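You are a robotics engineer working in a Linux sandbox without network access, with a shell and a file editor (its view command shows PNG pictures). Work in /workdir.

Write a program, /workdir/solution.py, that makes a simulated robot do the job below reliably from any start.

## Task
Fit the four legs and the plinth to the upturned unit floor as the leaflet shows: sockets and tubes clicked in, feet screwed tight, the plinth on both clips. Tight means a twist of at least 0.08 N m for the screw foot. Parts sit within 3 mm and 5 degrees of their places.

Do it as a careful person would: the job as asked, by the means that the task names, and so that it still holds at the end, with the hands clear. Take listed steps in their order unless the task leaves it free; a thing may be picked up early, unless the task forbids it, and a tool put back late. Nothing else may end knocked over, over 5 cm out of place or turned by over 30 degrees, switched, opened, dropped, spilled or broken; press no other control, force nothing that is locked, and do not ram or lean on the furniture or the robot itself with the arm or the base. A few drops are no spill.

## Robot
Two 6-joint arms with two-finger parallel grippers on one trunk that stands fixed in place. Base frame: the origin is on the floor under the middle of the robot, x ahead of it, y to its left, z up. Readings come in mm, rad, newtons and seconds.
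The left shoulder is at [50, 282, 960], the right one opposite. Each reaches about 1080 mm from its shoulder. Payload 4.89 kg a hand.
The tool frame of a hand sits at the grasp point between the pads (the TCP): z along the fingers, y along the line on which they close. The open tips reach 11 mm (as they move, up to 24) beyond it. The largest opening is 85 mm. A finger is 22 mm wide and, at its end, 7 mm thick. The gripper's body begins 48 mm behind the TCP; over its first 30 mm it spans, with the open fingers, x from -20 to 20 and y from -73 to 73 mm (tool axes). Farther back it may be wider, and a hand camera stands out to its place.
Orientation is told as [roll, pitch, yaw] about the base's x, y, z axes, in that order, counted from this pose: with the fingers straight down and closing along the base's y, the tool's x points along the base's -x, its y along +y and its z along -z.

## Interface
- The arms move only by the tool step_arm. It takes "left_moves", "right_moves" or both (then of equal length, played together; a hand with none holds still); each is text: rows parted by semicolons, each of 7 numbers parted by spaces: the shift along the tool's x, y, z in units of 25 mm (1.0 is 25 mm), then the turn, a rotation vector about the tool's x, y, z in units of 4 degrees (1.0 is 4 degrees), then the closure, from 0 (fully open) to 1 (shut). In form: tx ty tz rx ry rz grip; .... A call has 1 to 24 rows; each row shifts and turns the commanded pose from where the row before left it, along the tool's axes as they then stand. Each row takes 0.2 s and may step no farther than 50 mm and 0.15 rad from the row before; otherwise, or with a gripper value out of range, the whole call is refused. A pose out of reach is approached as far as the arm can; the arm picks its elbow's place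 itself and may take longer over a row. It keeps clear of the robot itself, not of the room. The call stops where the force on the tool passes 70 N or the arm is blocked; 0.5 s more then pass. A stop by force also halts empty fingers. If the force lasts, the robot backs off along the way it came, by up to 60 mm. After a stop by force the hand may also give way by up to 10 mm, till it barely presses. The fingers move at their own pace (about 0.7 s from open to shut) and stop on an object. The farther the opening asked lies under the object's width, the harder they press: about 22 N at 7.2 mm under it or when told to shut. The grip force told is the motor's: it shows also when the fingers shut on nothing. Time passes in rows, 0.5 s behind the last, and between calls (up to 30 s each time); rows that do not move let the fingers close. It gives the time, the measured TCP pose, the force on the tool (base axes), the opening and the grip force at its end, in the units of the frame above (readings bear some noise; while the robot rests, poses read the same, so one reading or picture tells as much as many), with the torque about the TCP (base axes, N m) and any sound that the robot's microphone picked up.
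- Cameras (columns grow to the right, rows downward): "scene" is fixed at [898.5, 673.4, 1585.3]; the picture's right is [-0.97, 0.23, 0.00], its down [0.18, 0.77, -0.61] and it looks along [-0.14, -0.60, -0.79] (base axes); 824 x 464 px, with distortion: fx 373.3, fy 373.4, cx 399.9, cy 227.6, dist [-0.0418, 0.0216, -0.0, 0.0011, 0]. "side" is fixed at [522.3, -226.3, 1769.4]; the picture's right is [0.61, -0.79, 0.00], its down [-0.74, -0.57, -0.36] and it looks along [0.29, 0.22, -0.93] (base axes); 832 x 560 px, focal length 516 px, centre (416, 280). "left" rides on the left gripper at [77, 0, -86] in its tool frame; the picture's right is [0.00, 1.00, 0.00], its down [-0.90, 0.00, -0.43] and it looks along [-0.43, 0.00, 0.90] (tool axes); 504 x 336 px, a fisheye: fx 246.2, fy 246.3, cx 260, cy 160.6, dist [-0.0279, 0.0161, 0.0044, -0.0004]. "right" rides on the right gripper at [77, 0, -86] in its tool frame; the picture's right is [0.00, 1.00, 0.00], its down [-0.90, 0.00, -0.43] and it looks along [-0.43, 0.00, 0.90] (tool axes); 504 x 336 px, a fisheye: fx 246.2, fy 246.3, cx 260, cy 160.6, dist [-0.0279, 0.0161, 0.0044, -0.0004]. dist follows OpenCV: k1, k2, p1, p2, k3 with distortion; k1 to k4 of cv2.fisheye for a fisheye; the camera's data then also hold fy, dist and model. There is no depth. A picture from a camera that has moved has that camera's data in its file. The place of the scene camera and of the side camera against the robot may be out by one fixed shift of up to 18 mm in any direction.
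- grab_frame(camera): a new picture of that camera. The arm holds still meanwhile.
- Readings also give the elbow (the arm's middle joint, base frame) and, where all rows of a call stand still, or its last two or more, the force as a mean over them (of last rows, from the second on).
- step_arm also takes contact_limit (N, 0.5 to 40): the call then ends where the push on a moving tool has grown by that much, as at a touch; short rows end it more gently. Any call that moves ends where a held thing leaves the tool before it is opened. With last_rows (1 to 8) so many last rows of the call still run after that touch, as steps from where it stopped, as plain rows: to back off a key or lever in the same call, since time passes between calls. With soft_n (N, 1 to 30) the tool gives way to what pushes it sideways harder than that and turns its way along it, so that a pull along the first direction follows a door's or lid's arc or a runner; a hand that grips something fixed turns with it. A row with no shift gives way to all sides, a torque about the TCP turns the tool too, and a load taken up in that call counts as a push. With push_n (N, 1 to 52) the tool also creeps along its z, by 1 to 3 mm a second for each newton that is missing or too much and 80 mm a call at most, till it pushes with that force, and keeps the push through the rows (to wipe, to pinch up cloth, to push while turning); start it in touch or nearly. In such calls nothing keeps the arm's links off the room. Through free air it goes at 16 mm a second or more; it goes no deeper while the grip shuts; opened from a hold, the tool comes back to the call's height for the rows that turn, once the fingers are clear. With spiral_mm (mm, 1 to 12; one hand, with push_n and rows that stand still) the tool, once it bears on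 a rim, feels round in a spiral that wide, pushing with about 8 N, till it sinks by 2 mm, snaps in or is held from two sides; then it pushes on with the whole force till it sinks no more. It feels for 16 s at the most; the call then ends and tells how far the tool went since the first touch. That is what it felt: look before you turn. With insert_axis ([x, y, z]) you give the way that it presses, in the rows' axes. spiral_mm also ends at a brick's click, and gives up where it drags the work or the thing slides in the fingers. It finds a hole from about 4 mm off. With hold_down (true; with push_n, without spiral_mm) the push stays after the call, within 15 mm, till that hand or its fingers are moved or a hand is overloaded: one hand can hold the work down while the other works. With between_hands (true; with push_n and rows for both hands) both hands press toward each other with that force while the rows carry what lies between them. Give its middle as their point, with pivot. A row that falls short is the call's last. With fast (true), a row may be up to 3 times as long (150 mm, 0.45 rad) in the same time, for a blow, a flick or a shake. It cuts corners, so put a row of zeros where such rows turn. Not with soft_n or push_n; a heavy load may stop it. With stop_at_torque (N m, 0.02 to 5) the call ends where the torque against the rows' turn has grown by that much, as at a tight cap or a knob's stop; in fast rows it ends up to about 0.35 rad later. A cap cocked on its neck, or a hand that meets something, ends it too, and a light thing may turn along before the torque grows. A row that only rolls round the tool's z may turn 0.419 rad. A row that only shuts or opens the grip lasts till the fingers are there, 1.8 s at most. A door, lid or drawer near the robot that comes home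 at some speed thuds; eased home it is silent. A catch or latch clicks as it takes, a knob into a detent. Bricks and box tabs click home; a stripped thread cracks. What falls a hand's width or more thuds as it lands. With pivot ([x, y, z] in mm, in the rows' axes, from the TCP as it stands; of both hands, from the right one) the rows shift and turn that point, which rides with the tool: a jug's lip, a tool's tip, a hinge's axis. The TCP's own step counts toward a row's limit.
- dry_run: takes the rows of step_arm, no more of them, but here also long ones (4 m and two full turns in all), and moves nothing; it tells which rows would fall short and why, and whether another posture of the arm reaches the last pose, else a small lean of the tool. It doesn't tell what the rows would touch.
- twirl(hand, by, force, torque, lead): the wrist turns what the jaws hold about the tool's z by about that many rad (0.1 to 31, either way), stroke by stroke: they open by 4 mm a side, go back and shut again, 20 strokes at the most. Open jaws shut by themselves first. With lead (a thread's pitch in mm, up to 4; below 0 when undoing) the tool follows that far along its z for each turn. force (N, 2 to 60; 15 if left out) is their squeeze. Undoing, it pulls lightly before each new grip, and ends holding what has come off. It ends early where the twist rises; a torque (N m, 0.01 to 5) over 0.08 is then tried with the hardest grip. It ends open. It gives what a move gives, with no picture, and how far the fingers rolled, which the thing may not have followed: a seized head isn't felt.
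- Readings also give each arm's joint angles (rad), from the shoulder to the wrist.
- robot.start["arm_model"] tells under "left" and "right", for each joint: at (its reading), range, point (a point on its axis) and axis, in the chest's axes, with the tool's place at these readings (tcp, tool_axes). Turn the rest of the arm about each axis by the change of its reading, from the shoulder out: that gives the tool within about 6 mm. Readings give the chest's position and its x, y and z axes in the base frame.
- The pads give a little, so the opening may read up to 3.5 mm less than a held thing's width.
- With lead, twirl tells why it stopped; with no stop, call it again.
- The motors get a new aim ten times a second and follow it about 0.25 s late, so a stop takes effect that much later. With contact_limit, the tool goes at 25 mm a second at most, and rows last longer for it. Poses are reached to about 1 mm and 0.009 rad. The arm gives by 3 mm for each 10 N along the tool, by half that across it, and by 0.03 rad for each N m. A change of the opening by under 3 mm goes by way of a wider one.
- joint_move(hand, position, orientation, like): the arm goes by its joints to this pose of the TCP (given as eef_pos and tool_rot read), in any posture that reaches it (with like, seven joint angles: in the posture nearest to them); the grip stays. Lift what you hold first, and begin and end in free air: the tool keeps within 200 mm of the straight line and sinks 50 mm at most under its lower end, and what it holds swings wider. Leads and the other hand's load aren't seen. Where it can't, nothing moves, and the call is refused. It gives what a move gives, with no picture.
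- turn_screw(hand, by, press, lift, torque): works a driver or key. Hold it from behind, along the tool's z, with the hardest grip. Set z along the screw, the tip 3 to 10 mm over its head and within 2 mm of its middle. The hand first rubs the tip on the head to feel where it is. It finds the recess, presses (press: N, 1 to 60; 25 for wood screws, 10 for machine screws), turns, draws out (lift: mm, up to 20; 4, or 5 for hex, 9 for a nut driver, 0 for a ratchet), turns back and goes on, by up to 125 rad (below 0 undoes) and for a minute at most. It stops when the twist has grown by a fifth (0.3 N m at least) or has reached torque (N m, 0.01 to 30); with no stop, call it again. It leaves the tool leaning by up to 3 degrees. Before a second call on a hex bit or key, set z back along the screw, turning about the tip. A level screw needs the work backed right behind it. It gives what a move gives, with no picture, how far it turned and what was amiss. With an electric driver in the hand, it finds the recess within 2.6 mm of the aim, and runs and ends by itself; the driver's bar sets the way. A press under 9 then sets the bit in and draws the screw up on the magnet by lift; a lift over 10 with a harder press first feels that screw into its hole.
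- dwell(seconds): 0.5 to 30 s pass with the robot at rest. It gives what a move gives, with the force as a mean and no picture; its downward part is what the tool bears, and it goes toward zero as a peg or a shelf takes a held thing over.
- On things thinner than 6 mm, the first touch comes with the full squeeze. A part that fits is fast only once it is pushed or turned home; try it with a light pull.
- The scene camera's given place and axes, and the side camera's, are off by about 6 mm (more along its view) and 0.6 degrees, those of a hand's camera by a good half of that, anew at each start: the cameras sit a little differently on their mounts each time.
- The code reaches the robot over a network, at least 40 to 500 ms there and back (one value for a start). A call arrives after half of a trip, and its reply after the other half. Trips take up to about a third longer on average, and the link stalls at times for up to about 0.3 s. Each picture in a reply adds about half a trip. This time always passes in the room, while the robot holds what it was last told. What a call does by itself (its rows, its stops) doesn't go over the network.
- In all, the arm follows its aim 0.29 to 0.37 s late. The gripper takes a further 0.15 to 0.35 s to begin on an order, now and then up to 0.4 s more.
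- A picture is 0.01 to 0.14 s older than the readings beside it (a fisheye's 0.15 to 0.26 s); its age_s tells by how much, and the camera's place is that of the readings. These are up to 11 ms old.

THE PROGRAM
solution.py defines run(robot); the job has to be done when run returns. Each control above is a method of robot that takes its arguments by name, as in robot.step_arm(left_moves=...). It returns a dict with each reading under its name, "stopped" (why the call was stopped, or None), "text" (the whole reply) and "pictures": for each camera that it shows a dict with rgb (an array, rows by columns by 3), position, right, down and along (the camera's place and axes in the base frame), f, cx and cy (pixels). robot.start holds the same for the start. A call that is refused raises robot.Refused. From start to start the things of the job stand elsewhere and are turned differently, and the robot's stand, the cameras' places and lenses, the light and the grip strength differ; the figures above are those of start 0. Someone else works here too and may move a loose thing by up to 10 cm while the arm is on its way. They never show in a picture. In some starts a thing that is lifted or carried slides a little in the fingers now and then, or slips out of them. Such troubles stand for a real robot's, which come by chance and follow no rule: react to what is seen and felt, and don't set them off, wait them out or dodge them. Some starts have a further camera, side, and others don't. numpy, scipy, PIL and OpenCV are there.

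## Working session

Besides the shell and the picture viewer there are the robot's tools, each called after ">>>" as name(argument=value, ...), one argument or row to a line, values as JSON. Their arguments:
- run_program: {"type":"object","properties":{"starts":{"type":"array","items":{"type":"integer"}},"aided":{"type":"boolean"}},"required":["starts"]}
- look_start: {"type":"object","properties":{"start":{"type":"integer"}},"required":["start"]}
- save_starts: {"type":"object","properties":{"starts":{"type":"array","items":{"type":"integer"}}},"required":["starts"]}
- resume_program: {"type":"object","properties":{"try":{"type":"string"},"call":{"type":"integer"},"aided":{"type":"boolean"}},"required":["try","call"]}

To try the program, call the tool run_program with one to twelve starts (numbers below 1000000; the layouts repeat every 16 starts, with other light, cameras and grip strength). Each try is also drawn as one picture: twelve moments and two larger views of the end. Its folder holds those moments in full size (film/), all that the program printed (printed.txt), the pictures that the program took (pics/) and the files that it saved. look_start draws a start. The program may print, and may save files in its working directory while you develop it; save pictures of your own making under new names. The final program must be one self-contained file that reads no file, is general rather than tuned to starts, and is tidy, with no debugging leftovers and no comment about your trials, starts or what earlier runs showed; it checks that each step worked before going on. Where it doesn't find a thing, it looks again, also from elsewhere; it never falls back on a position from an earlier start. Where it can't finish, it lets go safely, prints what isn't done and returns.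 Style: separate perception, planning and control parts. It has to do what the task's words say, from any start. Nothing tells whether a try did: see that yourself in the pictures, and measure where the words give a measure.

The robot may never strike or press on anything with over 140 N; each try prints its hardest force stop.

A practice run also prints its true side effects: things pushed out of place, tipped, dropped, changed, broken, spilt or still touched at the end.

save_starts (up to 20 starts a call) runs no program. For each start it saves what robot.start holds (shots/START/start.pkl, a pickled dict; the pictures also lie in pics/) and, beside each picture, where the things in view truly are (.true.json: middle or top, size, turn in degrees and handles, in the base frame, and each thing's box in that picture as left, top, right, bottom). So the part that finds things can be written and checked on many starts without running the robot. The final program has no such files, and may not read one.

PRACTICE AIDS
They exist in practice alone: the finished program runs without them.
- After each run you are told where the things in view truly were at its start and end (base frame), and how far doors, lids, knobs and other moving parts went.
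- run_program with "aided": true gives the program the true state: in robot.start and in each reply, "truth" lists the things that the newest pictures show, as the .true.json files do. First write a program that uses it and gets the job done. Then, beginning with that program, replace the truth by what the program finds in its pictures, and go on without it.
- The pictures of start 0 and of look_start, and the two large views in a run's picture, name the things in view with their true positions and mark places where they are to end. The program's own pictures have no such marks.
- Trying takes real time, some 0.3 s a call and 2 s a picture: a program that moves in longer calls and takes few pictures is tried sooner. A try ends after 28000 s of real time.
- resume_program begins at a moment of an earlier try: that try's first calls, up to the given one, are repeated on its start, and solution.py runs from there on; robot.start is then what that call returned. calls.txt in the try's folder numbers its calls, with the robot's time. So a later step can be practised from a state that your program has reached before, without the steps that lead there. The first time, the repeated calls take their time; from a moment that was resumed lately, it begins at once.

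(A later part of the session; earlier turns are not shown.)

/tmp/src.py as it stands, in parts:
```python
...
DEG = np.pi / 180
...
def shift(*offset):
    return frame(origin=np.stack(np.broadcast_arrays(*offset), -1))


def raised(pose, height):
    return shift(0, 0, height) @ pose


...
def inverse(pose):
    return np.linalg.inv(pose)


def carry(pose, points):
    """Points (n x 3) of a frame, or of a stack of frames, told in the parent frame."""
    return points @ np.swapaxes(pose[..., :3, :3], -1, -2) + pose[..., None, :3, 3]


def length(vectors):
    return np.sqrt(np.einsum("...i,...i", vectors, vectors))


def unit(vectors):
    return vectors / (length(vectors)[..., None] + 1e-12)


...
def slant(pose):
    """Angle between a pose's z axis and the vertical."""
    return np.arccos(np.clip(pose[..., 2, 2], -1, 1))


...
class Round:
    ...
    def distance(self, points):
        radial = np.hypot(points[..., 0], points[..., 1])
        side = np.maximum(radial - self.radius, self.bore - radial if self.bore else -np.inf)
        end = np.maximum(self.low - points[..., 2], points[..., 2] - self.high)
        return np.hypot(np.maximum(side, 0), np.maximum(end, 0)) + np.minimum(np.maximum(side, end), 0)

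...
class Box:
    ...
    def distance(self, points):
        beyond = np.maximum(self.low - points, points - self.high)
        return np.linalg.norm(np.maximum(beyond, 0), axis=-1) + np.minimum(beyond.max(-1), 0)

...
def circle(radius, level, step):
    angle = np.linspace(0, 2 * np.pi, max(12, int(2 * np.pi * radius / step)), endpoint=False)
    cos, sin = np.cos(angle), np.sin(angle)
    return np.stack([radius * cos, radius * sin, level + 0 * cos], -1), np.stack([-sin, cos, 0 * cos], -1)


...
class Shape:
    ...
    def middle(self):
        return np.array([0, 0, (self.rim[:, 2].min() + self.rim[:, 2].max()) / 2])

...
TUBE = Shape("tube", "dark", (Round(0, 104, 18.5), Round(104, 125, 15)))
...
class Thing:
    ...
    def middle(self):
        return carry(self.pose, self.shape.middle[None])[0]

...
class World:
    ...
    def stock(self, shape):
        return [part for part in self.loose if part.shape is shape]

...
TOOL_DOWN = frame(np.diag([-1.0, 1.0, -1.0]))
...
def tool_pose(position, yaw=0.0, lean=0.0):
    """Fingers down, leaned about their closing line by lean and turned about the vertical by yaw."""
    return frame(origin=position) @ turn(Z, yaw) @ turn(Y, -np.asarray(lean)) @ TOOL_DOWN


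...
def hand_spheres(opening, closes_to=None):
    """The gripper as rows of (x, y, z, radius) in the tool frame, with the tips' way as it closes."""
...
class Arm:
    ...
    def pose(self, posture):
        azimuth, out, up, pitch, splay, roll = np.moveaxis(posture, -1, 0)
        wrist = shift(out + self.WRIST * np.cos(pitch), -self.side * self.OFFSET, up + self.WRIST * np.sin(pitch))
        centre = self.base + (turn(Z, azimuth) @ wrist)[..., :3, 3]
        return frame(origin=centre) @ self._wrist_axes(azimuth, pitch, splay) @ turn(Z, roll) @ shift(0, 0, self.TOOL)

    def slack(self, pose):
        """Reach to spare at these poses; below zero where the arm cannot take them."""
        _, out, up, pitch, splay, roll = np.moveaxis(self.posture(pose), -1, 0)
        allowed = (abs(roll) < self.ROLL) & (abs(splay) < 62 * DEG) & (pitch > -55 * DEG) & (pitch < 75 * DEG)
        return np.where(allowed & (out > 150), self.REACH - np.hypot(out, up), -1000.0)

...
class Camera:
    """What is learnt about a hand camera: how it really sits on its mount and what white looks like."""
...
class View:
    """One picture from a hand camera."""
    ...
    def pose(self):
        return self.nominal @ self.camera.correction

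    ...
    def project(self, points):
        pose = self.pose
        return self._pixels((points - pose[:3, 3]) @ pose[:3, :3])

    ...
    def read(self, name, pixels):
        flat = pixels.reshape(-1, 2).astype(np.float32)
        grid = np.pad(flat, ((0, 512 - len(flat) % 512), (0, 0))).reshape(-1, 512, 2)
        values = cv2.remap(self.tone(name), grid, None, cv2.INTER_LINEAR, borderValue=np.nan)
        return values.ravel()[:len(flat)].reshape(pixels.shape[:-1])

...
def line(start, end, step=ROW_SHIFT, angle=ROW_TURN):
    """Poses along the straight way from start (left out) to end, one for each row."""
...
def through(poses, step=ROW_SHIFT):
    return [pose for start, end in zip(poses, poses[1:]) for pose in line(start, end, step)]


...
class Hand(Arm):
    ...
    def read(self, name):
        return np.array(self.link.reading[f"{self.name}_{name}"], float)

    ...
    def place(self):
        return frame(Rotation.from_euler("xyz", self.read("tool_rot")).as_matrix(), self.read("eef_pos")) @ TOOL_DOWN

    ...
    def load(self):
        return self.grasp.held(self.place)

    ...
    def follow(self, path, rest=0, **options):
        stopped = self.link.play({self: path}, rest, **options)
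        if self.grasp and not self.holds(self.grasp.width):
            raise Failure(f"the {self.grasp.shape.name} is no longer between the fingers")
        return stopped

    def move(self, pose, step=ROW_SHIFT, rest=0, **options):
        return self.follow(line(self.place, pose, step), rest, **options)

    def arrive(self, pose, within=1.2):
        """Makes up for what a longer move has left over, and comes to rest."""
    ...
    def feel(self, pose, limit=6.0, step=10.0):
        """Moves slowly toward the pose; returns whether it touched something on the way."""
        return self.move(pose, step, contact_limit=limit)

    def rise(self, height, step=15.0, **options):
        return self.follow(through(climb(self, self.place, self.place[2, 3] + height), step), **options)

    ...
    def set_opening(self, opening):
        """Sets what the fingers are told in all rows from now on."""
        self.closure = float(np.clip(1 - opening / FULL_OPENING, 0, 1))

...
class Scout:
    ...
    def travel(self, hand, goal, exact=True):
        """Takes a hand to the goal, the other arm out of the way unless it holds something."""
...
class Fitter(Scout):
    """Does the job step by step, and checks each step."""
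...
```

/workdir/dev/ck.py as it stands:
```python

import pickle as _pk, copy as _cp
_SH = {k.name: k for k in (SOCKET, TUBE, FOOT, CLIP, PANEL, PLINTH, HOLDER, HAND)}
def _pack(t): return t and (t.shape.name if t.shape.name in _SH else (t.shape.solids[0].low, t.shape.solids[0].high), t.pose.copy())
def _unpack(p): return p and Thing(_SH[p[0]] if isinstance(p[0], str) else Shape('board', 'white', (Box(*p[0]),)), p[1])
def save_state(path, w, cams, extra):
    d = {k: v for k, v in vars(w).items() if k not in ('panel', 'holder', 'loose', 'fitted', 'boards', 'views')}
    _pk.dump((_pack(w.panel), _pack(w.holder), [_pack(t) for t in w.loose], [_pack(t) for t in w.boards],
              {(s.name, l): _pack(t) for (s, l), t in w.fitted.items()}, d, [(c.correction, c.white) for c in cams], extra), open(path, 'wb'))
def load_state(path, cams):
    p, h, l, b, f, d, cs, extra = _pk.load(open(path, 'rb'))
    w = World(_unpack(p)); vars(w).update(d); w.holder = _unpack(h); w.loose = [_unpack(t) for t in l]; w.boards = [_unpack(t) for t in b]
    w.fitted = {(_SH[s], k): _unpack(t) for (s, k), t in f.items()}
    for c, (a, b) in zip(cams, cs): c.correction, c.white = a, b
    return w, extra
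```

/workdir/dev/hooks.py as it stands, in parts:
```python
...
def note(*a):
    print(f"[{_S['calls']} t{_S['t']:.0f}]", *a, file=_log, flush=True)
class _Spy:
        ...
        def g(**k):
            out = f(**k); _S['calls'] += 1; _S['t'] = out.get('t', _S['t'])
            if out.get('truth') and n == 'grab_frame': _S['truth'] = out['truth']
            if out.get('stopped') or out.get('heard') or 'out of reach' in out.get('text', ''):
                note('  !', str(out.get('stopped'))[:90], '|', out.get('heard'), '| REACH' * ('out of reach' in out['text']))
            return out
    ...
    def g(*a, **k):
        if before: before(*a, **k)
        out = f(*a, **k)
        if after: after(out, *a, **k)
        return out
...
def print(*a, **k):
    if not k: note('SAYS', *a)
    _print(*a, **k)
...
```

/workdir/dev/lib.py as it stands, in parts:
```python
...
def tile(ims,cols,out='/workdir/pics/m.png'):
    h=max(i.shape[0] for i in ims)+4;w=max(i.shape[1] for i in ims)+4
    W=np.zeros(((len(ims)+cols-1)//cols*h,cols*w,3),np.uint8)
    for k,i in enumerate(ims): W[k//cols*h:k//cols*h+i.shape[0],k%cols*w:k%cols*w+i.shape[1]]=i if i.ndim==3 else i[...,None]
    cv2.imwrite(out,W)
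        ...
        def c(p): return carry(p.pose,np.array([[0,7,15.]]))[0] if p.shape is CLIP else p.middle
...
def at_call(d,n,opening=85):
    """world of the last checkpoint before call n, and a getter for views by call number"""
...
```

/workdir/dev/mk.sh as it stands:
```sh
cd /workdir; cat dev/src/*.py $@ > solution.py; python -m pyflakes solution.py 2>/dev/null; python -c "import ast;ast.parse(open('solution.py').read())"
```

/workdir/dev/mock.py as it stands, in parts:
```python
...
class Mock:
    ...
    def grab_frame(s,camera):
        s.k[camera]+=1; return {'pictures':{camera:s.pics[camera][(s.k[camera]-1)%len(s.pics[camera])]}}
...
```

View /workdir/pics/m.png

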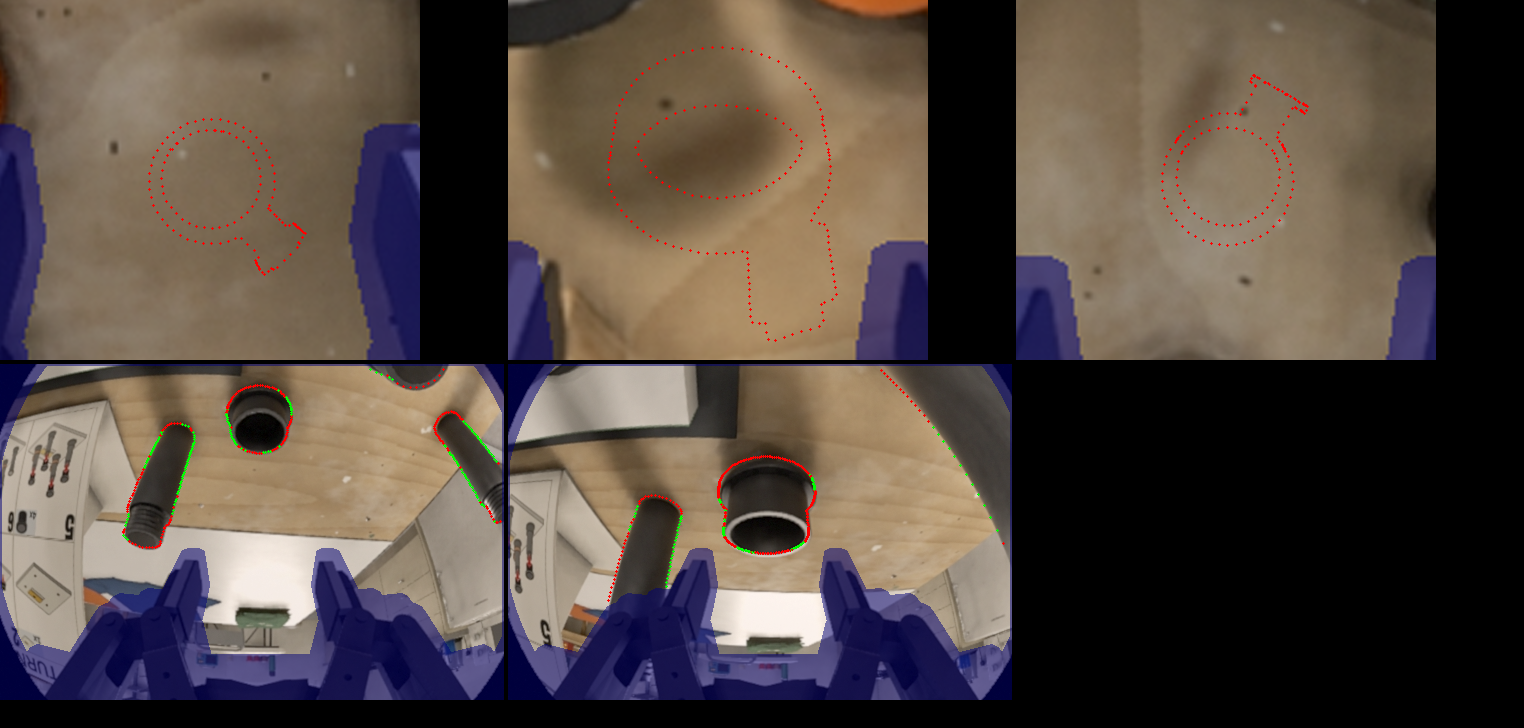

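```bash
cd /workdir; cat > /tmp/a.py <<'E'
exec(open('/workdir/dev/lib.py').read())
w,get=at_call('034_start682',117); v=get(117,62)
t=min(w.stock(TUBE),key=lambda c:length(c.middle-(892,286,782))); print(t.middle,slant(t.pose)/DEG)
true=Thing(TUBE,shift(892,286,720))
H=hand_spheres(62,46)
print(v.tool.round(2))
for dz in (0,-9,-18,-27,-36):
    P=raised(v.tool,dz); c=carry(P,H[:,:3]); g=t.distance(c)-H[:,3]; g2=true.distance(c)-H[:,3]; i=g.argmin()
    top=carry(true.pose,circle(15,125,3)[0]); loc=carry(inverse(P),top); j=np.argmin(length(loc-H[i,:3]))
    print(dz,g.min().round(1),g2.min().round(1),H[i],loc[j], loc.min(0),loc.max(0))
E
python /tmp/a.py
```

```text
[892.7 285.6 781.5] 0.6496616068684365
[[ -0.9  -0.1   0.5 996.4]
 [ -0.1   1.    0.1 239.7]
 [ -0.5  -0.   -0.9 796.3]
 [  0.    0.    0.    1. ]]
0 16.9 17.4 [  82.    8. -102.   21.] [ 66.   42.3 -94.5] [ 48.6  41.4 -99.5] [ 74.5  71.3 -84.5]
-9 15.4 15.5 [  82.    8. -102.   21.] [  61.5   42.3 -102.3] [  44.1   41.4 -107.3] [ 70.   71.3 -92.3]
-18 13.6 14.0 [  82.    8. -102.   21.] [  56.9   42.2 -110.1] [  39.6   41.3 -115.1] [  65.4   71.3 -100. ]
-27 13.6 13.9 [  82.    8. -102.   21.] [  52.4   42.2 -117.9] [  35.    41.3 -122.8] [  60.9   71.3 -107.8]
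-36 13.6 13.9 [  82.    8. -102.   21.] [  47.9   42.2 -125.7] [  30.5   41.3 -130.6] [  56.4   71.3 -115.6]
```

```bash
cd /workdir; cat > /tmp/a.py <<'E'
exec(open('/workdir/dev/lib.py').read())
ims=[]
for d in ('034_start529','034_start563','034_start702','034_start665'):
    L=open(f'/workdir/runs/{d}/log.txt').read().split('\n')
    n1=int([l for l in L if 'heldplinth 3' in l][0].split()[0][1:])
    w,get=at_call(d,n1)
    for c in [c for c in get.calls if c<=n1][-3:]:
        v=get(c); ims.append((255*(v.rgb[...,::-1]/255.)**.6).astype(np.uint8))
tile(ims,3)
E
python /tmp/a.py; ls runs/034_start682/film
```

```text
00_0s.png
01_50s.png
02_118s.png
03_190s.png
04_296s.png
05_468s.png
06_644s.png
07_842s.png
08_1037s.png
09_1280s.png
10_1583s.png
11_1808s.png
```

View /workdir/pics/m.png

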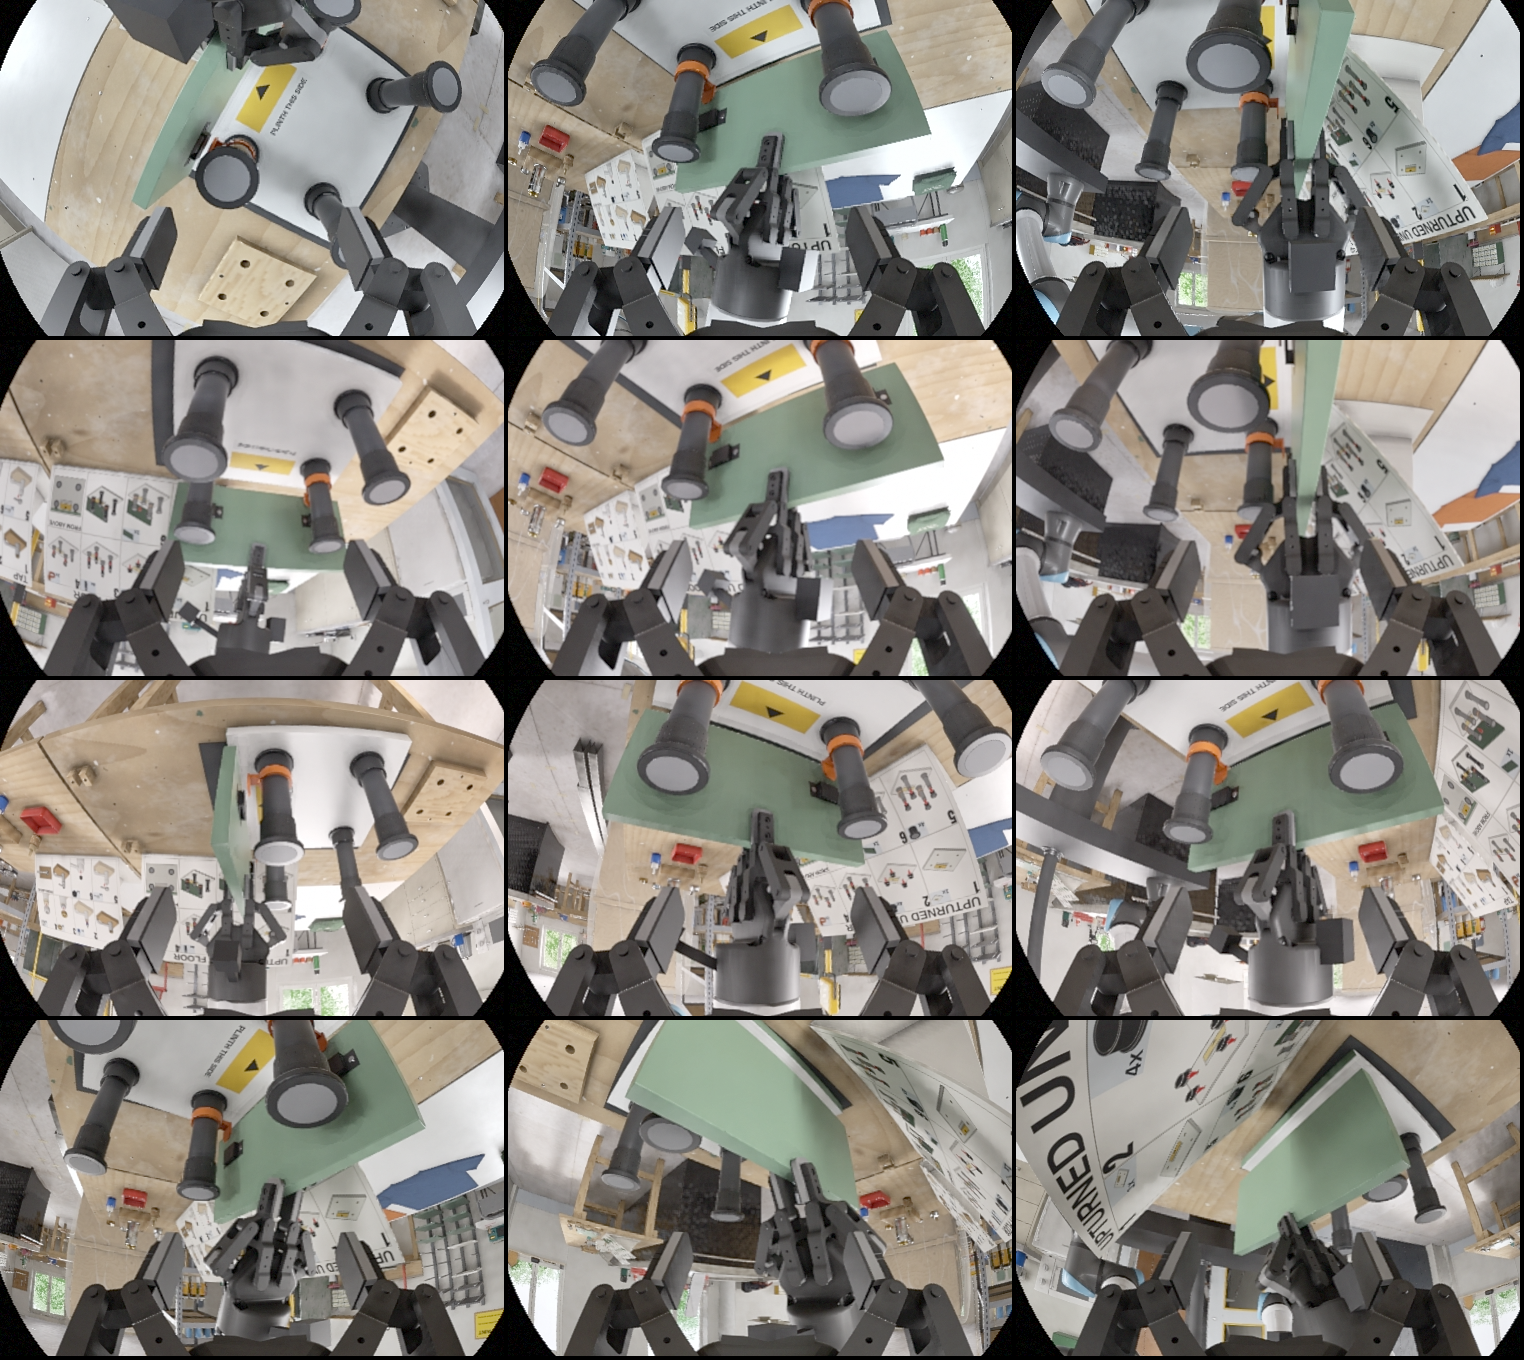

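```bash
cd /workdir; cat > dev/x2.py <<'E'

def _run(robot):
    s=Fitter(robot); L,R=s.hands
    out=[]
    R.follow(line(R.place,tool_pose((560,-330,1120))))
    L.follow(line(L.place,tool_pose((560,200,1050),90*DEG)),rest=3)
    for k,(p,yaw,lean) in enumerate((((560,-150,1040),90,45),((560,-130,1080),90,60),((660,-110,1080),120,60))):
        try:
            R.follow(line(R.place,tool_pose(p,yaw*DEG,lean*DEG)),rest=3)
        except Failure as e: note(e)
        pic=robot.grab_frame(camera='right')['pictures']['right']
        out.append((pic,L.place))
    _pk.dump(out,open('cam.pkl','wb'))
E
bash dev/mk.sh dev/ck.py dev/hooks.py dev/x2.py
```

```text
(no output)
```

>>> run_program(
  starts=[0],
  aided=true,
)

```text
start 0: the program ran to its end; ended at 13 s after 8 calls; force stops 0; side effects: none; picture: runs/035_start0/film.png
truly, at the start (base frame, mm): unit floor panel middle [835.0, 85.0, 731.0], turned -97.0 degrees; plinth clip middle [927.0, -158.0, 735.0], turned -134.0 degrees; plinth clip middle [919.0, -269.0, 735.0], turned 164.0 degrees; sage plinth middle [810.0, -351.0, 796.0], turned -180.0 degrees; leg socket middle [745.0, 458.0, 741.0], turned 5.0 degrees; leg socket middle [893.0, 445.0, 741.0], turned -141.0 degrees; leg socket middle [634.0, 196.0, 741.0], turned 84.0 degrees; leg socket middle [785.0, 305.0, 747.0], turned -90.0 degrees; leg tube middle [916.0, 292.0, 782.0], turned 166.0 degrees; leg tube middle [914.0, 364.0, 782.0], turned 7.0 degrees; leg tube middle [618.0, 313.0, 782.0], turned 9.0 degrees; leg tube middle [979.0, 444.0, 782.0], turned -141.0 degrees; screw foot middle [665.0, -151.0, 741.0], turned 100.0 degrees; screw foot middle [679.0, -273.0, 741.0], turned -56.0 degrees; screw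 foot middle [753.0, -150.0, 741.0], turned -27.0 degrees; screw foot middle [799.0, -270.0, 741.0], turned 62.0 degrees
truly, at the end (base frame, mm): unit floor panel middle [835.0, 85.0, 731.0], turned -97.0 degrees; plinth clip middle [927.0, -158.0, 735.0], turned -134.0 degrees; plinth clip middle [919.0, -269.0, 735.0], turned 164.0 degrees; sage plinth middle [810.0, -351.0, 796.0], turned -180.0 degrees; leg socket middle [745.0, 458.0, 741.0], turned 5.0 degrees; leg socket middle [893.0, 445.0, 741.0], turned -141.0 degrees; leg socket middle [634.0, 196.0, 741.0], turned 84.0 degrees; leg socket middle [785.0, 305.0, 747.0], turned -90.0 degrees; leg tube middle [916.0, 292.0, 782.0], turned 166.0 degrees; leg tube middle [914.0, 364.0, 782.0], turned 7.0 degrees; leg tube middle [618.0, 313.0, 782.0], turned 9.0 degrees; leg tube middle [979.0, 444.0, 782.0], turned -141.0 degrees; screw foot middle [665.0, -151.0, 741.0], turned 100.0 degrees; screw foot middle [679.0, -273.0, 741.0], turned -56.0 degrees; screw foot middle [753.0, -150.0, 741.0], turned -27.0 degrees; screw foot middle [799.0, -270.0, 741.0], turned 62.0 degrees
```

```bash
cd /workdir; cat > /tmp/a.py <<'E'
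exec(open('/workdir/dev/lib.py').read())
ims=[]
for pic,tool in pickle.load(open('/workdir/runs/035_start0/cam.pkl','rb')):
    v=View(pic,Camera(),85); im=cv2.resize((255*(v.rgb[...,::-1]/255.)**.6).astype(np.uint8),None,fx=3,fy=3,interpolation=cv2.INTER_CUBIC)
    for y in (-45,-29,0,29,45):
        u=v.project(carry(tool,np.array([[77,y,-86.]])))[0]; cv2.circle(im,tuple(((u+.5)*3).astype(int)),3,(0,0,255),-1)
    for p in ((61.5,42.3,-102.3),(57,42.2,-110)):
        for s in (1,-1):
            u=v.project(carry(tool,np.array([p])*(1,s,1)))[0]; cv2.circle(im,tuple(((u+.5)*3).astype(int)),3,(0,255,0),-1)
    u=(v.project(carry(tool,np.array([[50,0,-100.]])))[0]*3).astype(int); print(u)
    ims.append(im[max(0,u[1]-300):u[1]+300,max(0,u[0]-250):u[0]+250])
tile(ims,3)
E
python /tmp/a.py
```

```text
[780 909]
[780 711]
[697 715]
```

View /workdir/pics/m.png

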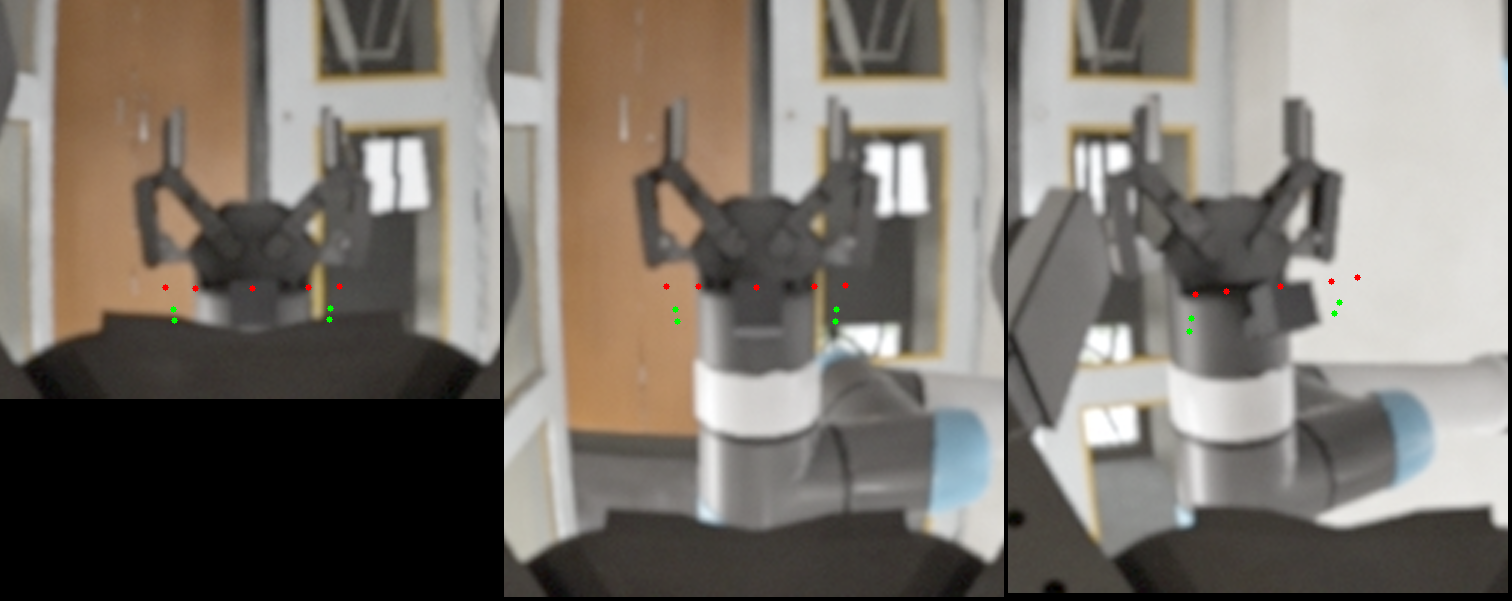

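```bash
cd /workdir; cat > dev/x2.py <<'E'

def _run(robot):
    s=Fitter(robot); L,R=s.hands; L.set_opening(62)
    def tell():
        T=robot.grab_frame(camera='scene').get('truth')
        note(L.place[:3,3].round(1), L.read('wrist_force'), L.read('moment'), [(t['name'][-4:],t['centre'],t['tilt']) for t in T if t['centre'][0]>850 and 100<t['centre'][1]<400 and t['name'][-4:] in('tube','cket')])
    tell()
    for k in range(6):
        L.move(raised(L.place,-5),rest=2); tell()
E
bash dev/mk.sh dev/ck.py dev/hooks.py dev/x2.py
```

```text
(no output)
```

>>> resume_program(
  try="runs/034_start682",
  call=118,
  aided=true,
)

```text
start 682: the program ran to its end; ended at 210 s after 13 calls; force stops 0; side effects: ul tube1 is still touched; picture: runs/036_start682/film.png
truly, at the start (base frame, mm): unit floor panel middle [810.0, 50.0, 731.0], turned -90.0 degrees; plinth clip middle [635.0, -185.0, 735.0], turned 55.0 degrees; plinth clip middle [877.0, -256.0, 735.0], turned -60.0 degrees; sage plinth middle [810.0, -351.0, 796.0], turned -180.0 degrees; leg socket middle [641.0, 391.0, 741.0], turned 83.0 degrees; leg socket middle [640.0, 278.0, 741.0], turned -37.0 degrees; leg socket middle [810.0, 247.0, 741.0], turned -31.0 degrees; leg socket middle [998.0, 240.0, 741.0], turned -74.0 degrees; leg tube middle [751.0, 486.0, 782.0], turned 10.0 degrees; leg tube middle [892.0, 286.0, 782.0], turned -62.0 degrees; leg tube middle [1038.0, 158.0, 782.0], turned -7.0 degrees; leg tube middle [962.0, 452.0, 782.0], turned 48.0 degrees; screw foot middle [629.0, -62.0, 741.0], turned 93.0 degrees; screw foot middle [712.0, -279.0, 741.0], turned -121.0 degrees; screw foot middle [738.0, -169.0, 741.0], turned 133.0 degrees; screw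 foot middle [898.0, -165.0, 741.0], turned -92.0 degrees
truly, at the end (base frame, mm): unit floor panel middle [810.0, 50.0, 731.0], turned -90.0 degrees; plinth clip middle [635.0, -185.0, 735.0], turned 55.0 degrees; plinth clip middle [877.0, -256.0, 735.0], turned -60.0 degrees; sage plinth middle [810.0, -351.0, 796.0], turned -180.0 degrees; leg socket middle [882.0, 145.0, 749.0], turned -15.0 degrees; leg socket middle [882.0, -45.0, 749.0], turned 85.0 degrees; leg socket middle [738.0, 145.0, 749.0], turned -21.0 degrees; leg socket middle [998.0, 240.0, 741.0], turned -74.0 degrees; leg tube middle [751.0, 486.0, 782.0], turned 10.0 degrees; leg tube middle [901.0, 299.0, 785.0], turned -66.0 degrees; leg tube middle [1038.0, 158.0, 782.0], turned -7.0 degrees; leg tube middle [962.0, 452.0, 782.0], turned 48.0 degrees; screw foot middle [629.0, -62.0, 741.0], turned 93.0 degrees; screw foot middle [712.0, -279.0, 741.0], turned -121.0 degrees; screw foot middle [738.0, -169.0, 741.0], turned 133.0 degrees; screw foot middle [898.0, -165.0, 741.0], turned -92.0 degrees
```

```bash
cd /workdir; cat runs/036*/log.txt | cut -c1-300
```

```text
[1 t0] [996.6 241.8 798.6] [-0.5  0.4  1.5] [0.08 0.2  0.01] [('cket', [882.0, 145.0, 749.0], 0), ('cket', [998.0, 240.0, 741.0], 0), ('tube', [899.0, 301.0, 785.0], 15), ('tube', [1038.0, 158.0, 782.0], 0)]
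[3 t202] [996.5 242.  796.3] [-1.2 -0.5  7.6] [0.43 0.79 0.05] [('cket', [882.0, 145.0, 749.0], 0), ('cket', [998.0, 240.0, 741.0], 0), ('tube', [899.0, 301.0, 785.0], 15), ('tube', [1038.0, 158.0, 782.0], 0)]
[5 t204] [995.3 241.9 794.5] [-0.7 -0.3 12.4] [0.7  1.32 0.07] [('cket', [882.0, 145.0, 749.0], 0), ('cket', [998.0, 240.0, 741.0], 0), ('tube', [899.0, 301.0, 785.0], 15), ('tube', [1038.0, 158.0, 782.0], 0)]
[7 t206] [997.1 241.7 792.9] [ 0.3 -1.2 17.4] [0.99 1.79 0.1 ] [('cket', [882.0, 145.0, 749.0], 0), ('cket', [998.0, 240.0, 741.0], 0), ('tube', [900.0, 300.0, 785.0], 15), ('tube', [1038.0, 158.0, 782.0], 0)]
[9 t207] [996.7 241.  791.1] [-1.7 -0.9 22. ] [1.24 2.24 0.09] [('cket', [882.0, 145.0, 749.0], 0), ('cket', [998.0, 240.0, 741.0], 0), ('tube', [900.0, 300.0, 785.0], 15), ('tube', [1038.0, 158.0, 782.0], 0)]
[11 t209] [996.1 240.  789.9] [-2.  -0.8 26.1] [1.44 2.48 0.19] [('cket', [882.0, 145.0, 749.0], 0), ('cket', [998.0, 240.0, 741.0], 0), ('tube', [900.0, 299.0, 785.0], 14), ('tube', [1038.0, 158.0, 782.0], 0)]
[13 t210] [997.1 240.9 789.4] [-2.  -0.4 30.2] [1.7  3.01 0.24] [('cket', [882.0, 145.0, 749.0], 0), ('cket', [998.0, 240.0, 741.0], 0), ('tube', [901.0, 299.0, 785.0], 15), ('tube', [1038.0, 158.0, 782.0], 0)]
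[13 t210] END
```

```bash
cd /workdir; ls runs/036_start682/pics runs/036_start682/film; cat > /tmp/a.py <<'E'
exec(open('/workdir/dev/lib.py').read())
w,get=at_call('034_start682',117); v=get(117,62); print(v.tool.round(3).tolist())
T=v.tool.copy(); T[:3,3]=(996.6,241.8,798.6)
print(carry(inverse(T),np.array([[900,302,849.],[893,296,849]])))
f=sorted(glob.glob('/workdir/runs/036_start682/pics/*scene.png'))[1]; im=cv2.imread(f); J=json.load(open(f[:-4]+'.json'))
p=np.array([900,300,849.])-J['position']; u=np.array([J['cx']+J['f']*(p@J['right'])/(p@J['along']),J['cy']+J['f']*(p@J['down'])/(p@J['along'])]).astype(int); print(f,u)
c=cv2.resize((255*(im[u[1]-70:u[1]+70,u[0]-90:u[0]+90]/255.)**.6).astype(np.uint8),None,fx=5,fy=5,interpolation=cv2.INTER_CUBIC)
tile([c,(255*(v.rgb[...,::-1]/255.)**.6).astype(np.uint8)],2)
E
python /tmp/a.py
```

```text
runs/036_start682/film:
00_0s.png
01_21s.png
02_39s.png
03_56s.png
04_86s.png
05_107s.png
06_134s.png
07_161s.png
08_190s.png
09_203s.png
10_207s.png
11_210s.png

runs/036_start682/pics:
145_scene.json
145_scene.png
147_scene.json
147_scene.png
149_scene.json
149_scene.png
151_scene.json
151_scene.png
153_scene.json
153_scene.png
155_scene.json
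155_scene.png
157_scene.json
157_scene.png
[[-0.861, -0.099, 0.499, 996.417], [-0.086, 0.995, 0.049, 239.738], [-0.502, -0.001, -0.865, 796.327], [0.0, 0.0, 0.0, 1.0]]
[[ 52.7  69.4 -88.9]
 [ 59.2  64.2 -92.7]]
/workdir/runs/036_start682/pics/147_scene.png [487 319]
```

View /workdir/pics/m.png

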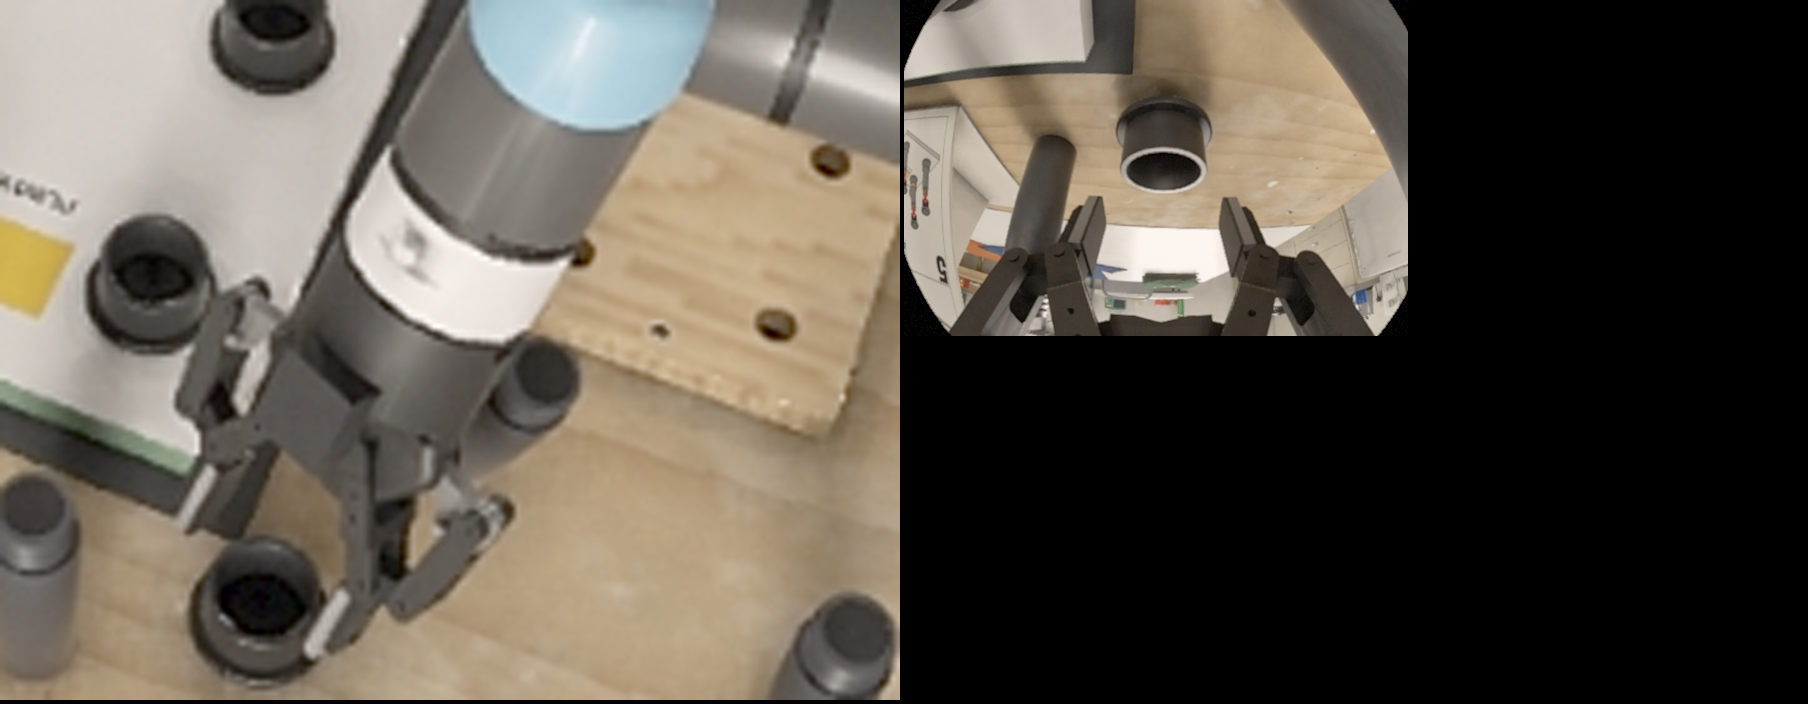

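```bash
cd /workdir; grep -n "STEP" runs/034_start597/log.txt | head -14; cat > dev/x2.py <<'E'

RESUME='/workdir/runs/034_start597/ck%d.pkl'
def _run(robot):
    s=Fitter(robot); L,R=s.hands; w=s.world; L.set_opening(20)
    top=min((w.fitted[TUBE,l] for l in range(4)),key=lambda t:t.middle[0]-t.middle[1]).pose[:3,3]+125*Z
    out=unit(np.array([-1,1,0.])); note('top',top)
    for x in (110,85,60,40,-40,-60,-85):
        res=[]
        for y in (-110,-85,-60,-35,0,35,60,85,110):
            if np.hypot(x,y)<50: res.append('   .'); continue
            off=np.array([x,y,0.]); d=carry(TOOL_DOWN,off[None])[0]
            yaw=np.arctan2(-out[1],-out[0])-np.arctan2(d[1],d[0])
            P=tool_pose(top+out*length(off),yaw)
            if L.slack(P)<5: res.append('   r'); continue
            try:
                L.follow(through([L.place,raised(L.place,max(0,920-L.place[2,3]))]))
                s.travel(L,raised(P,50),exact=False); L.arrive(raised(P,-55))
                hit=L.feel(raised(P,-118),2.5,4)
                res.append(f"{L.place[2,3]-top[2]:4.0f}" if hit else '   -')
            except Failure as e: res.append('   F')
        note('PROBE',f'{x:4d}',*res)
    L.rise(150)
E
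N=$(grep "STEP fit the clip" runs/034_start597/log.txt | head -1 | sed 's/\[\([0-9]*\) .*/\1/'); echo $N; sed -i "s/ck%d/ck$N/" dev/x2.py; bash dev/mk.sh dev/ck.py dev/hooks.py dev/x2.py
```

```text
1:[0 t0] STEP find the panel and the parts
3:[38 t65] STEP fit the socket of leg 1
13:[61 t115] STEP fit the socket of leg 2
24:[85 t158] STEP fit the socket of leg 3
34:[106 t192] STEP fit the socket of leg 4
44:[129 t227] STEP bring the panel within reach
45:[129 t227] STEP fit the tube of leg 1
55:[151 t262] STEP fit the tube of leg 2
65:[172 t298] STEP fit the tube of leg 3
75:[193 t330] STEP fit the tube of leg 4
85:[214 t366] STEP fit the clip of leg 1
92:[237 t404] STEP fit the clip of leg 2
99:[259 t446] STEP fit the foot of leg 1
106:[281 t485] STEP tighten the foot of leg 1
214
```

>>> resume_program(
  try="runs/034_start597",
  call=214,
)

```text
start 597: the program ran to its end; ended at 1049 s after 278 calls; force stops 0; side effects: none; picture: runs/037_start597/film.png
truly, at the start (base frame, mm): unit floor panel middle [760.0, 0.0, 731.0], turned -90.0 degrees; plinth clip middle [605.0, -315.0, 735.0], turned -167.0 degrees; plinth clip middle [904.0, -338.0, 735.0], turned -91.0 degrees; sage plinth middle [760.0, -401.0, 796.0], turned -180.0 degrees; leg socket middle [996.0, 174.0, 741.0], turned 87.0 degrees; leg socket middle [725.0, 406.0, 741.0], turned -122.0 degrees; leg socket middle [986.0, 346.0, 741.0], turned -176.0 degrees; leg socket middle [899.0, 301.0, 741.0], turned -95.0 degrees; leg tube middle [572.0, 210.0, 782.0], turned 113.0 degrees; leg tube middle [830.0, 214.0, 782.0], turned 19.0 degrees; leg tube middle [1044.0, 428.0, 782.0], turned -91.0 degrees; leg tube middle [838.0, 403.0, 782.0], turned 81.0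 degrees; screw foot middle [602.0, -201.0, 741.0], turned -100.0 degrees; screw foot middle [720.0, -296.0, 741.0], turned 155.0 degrees; screw foot middle [705.0, -204.0, 741.0], turned 174.0 degrees; screw foot middle [872.0, -254.0, 741.0], turned -127.0 degrees
truly, at the end (base frame, mm): unit floor panel middle [759.0, 0.0, 731.0], turned -90.0 degrees; plinth clip middle [605.0, -315.0, 735.0], turned -167.0 degrees; plinth clip middle [904.0, -338.0, 735.0], turned -91.0 degrees; sage plinth middle [760.0, -401.0, 796.0], turned -180.0 degrees; leg socket middle [687.0, -95.0, 749.0], turned 61.0 degrees; leg socket middle [831.0, -96.0, 749.0], turned 134.0 degrees; leg socket middle [688.0, 95.0, 749.0], turned 166.0 degrees; leg socket middle [832.0, 94.0, 749.0], turned -108.0 degrees; leg tube middle [832.0, 94.0, 808.0], turned 107.0 degrees; leg tube middle [688.0, 95.0, 808.0], turned 10.0 degrees; leg tube middle [687.0, -95.0, 808.0], turned -129.0 degrees; leg tube middle [831.0, -96.0, 808.0], turned 50.0 degrees; screw foot middle [602.0, -201.0, 741.0], turned -100.0 degrees; screw foot middle [720.0, -296.0, 741.0], turned 155.0 degrees; screw foot middle [705.0, -204.0, 741.0], turned 174.0 degrees; screw foot middle [872.0, -254.0, 741.0], turned -127.0 degrees
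```

```bash
cd /workdir; grep -E "PROBE|top|CRASH" -A0 runs/037*/log.txt | cut -c1-200
```

```text
[214 t0] top [687.23  94.78 869.17]
--
[237 t423]   ! stopped in row 15 (left hand): the force on the tool changed by as much as was asked; the  | None 
--
[248 t455] PROBE  110    -    -    -    - -107    -    r    r    -
--
[270 t512]   ! stopped in row 9 (left hand): the force on the tool changed by as much as was asked; the c | None 
--
[275 t523]   ! stopped in row 15 (left hand): the force on the tool changed by as much as was asked; the  | None 
--
[284 t552] PROBE   85    -    -    -    -  -82 -105    r    -    -
--
[298 t589]   ! stopped in row 15 (left hand): the force on the tool changed by as much as was asked; the  | None 
--
[302 t599]   ! stopped in row 15 (left hand): the force on the tool changed by as much as was asked; the  | None 
--
[307 t609]   ! stopped in row 10 (left hand): the force on the tool changed by as much as was asked; the  | None 
--
[313 t629]   ! stopped in row 15 (left hand): the force on the tool changed by as much as was asked; the  | None 
--
[322 t650] PROBE   60    -    - -105 -105  -88    r -105    -    -
--
[331 t676]   ! stopped in row 15 (left hand): the force on the tool changed by as much as was asked; the  | None 
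--
[336 t686]   ! stopped in row 15 (left hand): the force on the tool changed by as much as was asked; the  | None 
--
[341 t697]   ! stopped in row 15 (left hand): the force on the tool changed by as much as was asked; the  | None 
--
[347 t716]   ! stopped in row 15 (left hand): the force on the tool changed by as much as was asked; the  | None 
--
[352 t726]   ! stopped in row 15 (left hand): the force on the tool changed by as much as was asked; the  | None 
--
[358 t738]   ! stopped in row 15 (left hand): the force on the tool changed by as much as was asked; the  | None 
--
[363 t750] PROBE   40    - -105 -105 -105    . -105 -105 -105    -
--
[373 t775]   ! stopped in row 15 (left hand): the force on the tool changed by as much as was asked; the  | None 
--
[377 t785]   ! stopped in row 15 (left hand): the force on the tool changed by as much as was asked; the  | None 
--
[382 t796]   ! stopped in row 15 (left hand): the force on the tool changed by as much as was asked; the  | None 
--
[387 t809]   ! stopped in row 15 (left hand): the force on the tool changed by as much as was asked; the  | None 
--
[392 t820]   ! stopped in row 15 (left hand): the force on the tool changed by as much as was asked; the  | None 
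--
[396 t829]   ! stopped in row 15 (left hand): the force on the tool changed by as much as was asked; the  | None 
--
[401 t840] PROBE  -40    - -105 -105 -105    . -105 -105 -105    -
--
[416 t877]   ! stopped in row 15 (left hand): the force on the tool changed by as much as was asked; the  | None 
--
[421 t888]   ! stopped in row 15 (left hand): the force on the tool changed by as much as was asked; the  | None 
--
[425 t896]   ! stopped in row 9 (left hand): the force on the tool changed by as much as was asked; the c | None 
--
[430 t908]   ! stopped in row 15 (left hand): the force on the tool changed by as much as was asked; the  | None 
--
[435 t919]   ! stopped in row 15 (left hand): the force on the tool changed by as much as was asked; the  | None 
--
[446 t943] PROBE  -60    -    - -105 -105  -82 -105 -105    -    -
--
[467 t991]   ! stopped in row 15 (left hand): the force on the tool changed by as much as was asked; the  | None 
--
[471 t1001]   ! stopped in row 15 (left hand): the force on the tool changed by as much as was asked; the  | None 
--
[491 t1046] PROBE  -85    -    -    - -105 -105    -    -    -    -
```

```bash
cd /workdir; cat > /tmp/a.py <<'E'
exec(open('/workdir/dev/lib.py').read())
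f=sorted(glob.glob('/workdir/runs/036_start682/pics/*scene.png'))[1]; J=json.load(open(f[:-4]+'.json'))
R=np.array([J['right'],J['down'],J['along']]); K=np.array([[J['f'],0,J['cx']],[0,J.get('fy',J['f']),J['cy']],[0,0,1]]); D=np.array(J.get('dist',[0]*5),float)
def back(c,z):
    u=np.array([487-90+c[0]/5-.4,319-70+c[1]/5-.4]); n=cv2.undistortPoints(u[None,None],K,D)[0,0]; r=R.T@np.array([*n,1]); return J['position']+r*(z-J['position'][2])/r[2]
print('tube(1038,158)',back((38,508),845)); print('tube(962,452)',back((855,630),845)); print('socket(998,240)',back((263,597),762)); print('socket(882,145)',back((155,262),770)); print('x',back((543,378),845))
print(J)
w,get=at_call('034_start682',117); print(sorted(glob.glob('/workdir/runs/034_start682/pics/*_left.json'))[0])
E
python /tmp/a.py; sed -n 105,119p runs/034_start682/calls.txt | tr '\n' ';'
```

```text
tube(1038,158) [1022.8  178.6  845. ]
tube(962,452) [946.6 471.6 845. ]
socket(998,240) [985.4 260.3 762. ]
socket(882,145) [865.7 164.4 770. ]
x [894.  334.8 845. ]
{'position': [1476.2, 371.2, 1877.7], 'right': [-0.4058, 0.914, 0.0], 'down': [0.7292, 0.3238, -0.6029], 'along': [-0.551, -0.2447, -0.7978], 'f': 599.2, 'cx': 399.9, 'cy': 227.6, 'fy': 599.3, 'dist': [-0.0418, 0.0216, -0.0, 0.0011, 0], 'model': 'radial', 'age_s': 0.128}
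/workdir/runs/034_start682/pics/000_left.json
105 180.7 s step_arm;106 185.3 s step_arm;107 186.3 s step_arm;108 187.7 s step_arm;109 189.8 s step_arm;110 189.9 s grab_frame;111 193.2 s step_arm;112 194.4 s step_arm;113 195.5 s step_arm;114 195.7 s grab_frame;115 197.8 s step_arm;116 198.9 s step_arm;117 199.0 s grab_frame;118 200.9 s step_arm;119 202.1 s step_arm;
```

```bash
cd /workdir; cat > /tmp/a.py <<'E'
exec(open('/workdir/dev/lib.py').read())
f=sorted(glob.glob('/workdir/runs/036_start682/pics/*scene.png'))[0]; J=json.load(open(f[:-4]+'.json'))
R=np.array([J['right'],J['down'],J['along']]); K=np.array([[J['f'],0,J['cx']],[0,J.get('fy',J['f']),J['cy']],[0,0,1]]); D=np.array(J.get('dist',[0]*5),float)
def proj(P): return cv2.projectPoints((P+(-15,20,0)-J['position'])@R.T,np.zeros(3),np.zeros(3),K,D)[0][:,0]
w,get=at_call('034_start682',117); T=get(117).tool.copy(); T[:3,3]=(996.6,241.8,798.6)
im=cv2.imread(f); u=np.array([487,319]); 
c=cv2.resize((255*(im[u[1]-90:u[1]+70,u[0]-90:u[0]+90]/255.)**.6).astype(np.uint8),None,fx=6,fy=6,interpolation=cv2.INTER_CUBIC)
def dots(P,col):
    for q in proj(P): cv2.circle(c,tuple(((q-(u[0]-90,u[1]-90)+.5)*6).astype(int)),2,col,-1)
dots(carry(T,np.outer(np.arange(-240,20,10),Z)),(0,0,255)); dots(carry(T,circle(37.5,-140,6)[0]),(0,255,255)); dots(carry(T,np.array([[77,0,-86.]])),(255,0,255))
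dots(np.array([[900,302,849.]]),(0,255,0)); dots(circle(15,845,5)[0]+(892,286,0),(255,255,0)); dots(circle(18.5,720,5)[0]+(892,286,0),(255,255,0))
tile([c],1)
E
python /tmp/a.py
```

```text
(no output)
```

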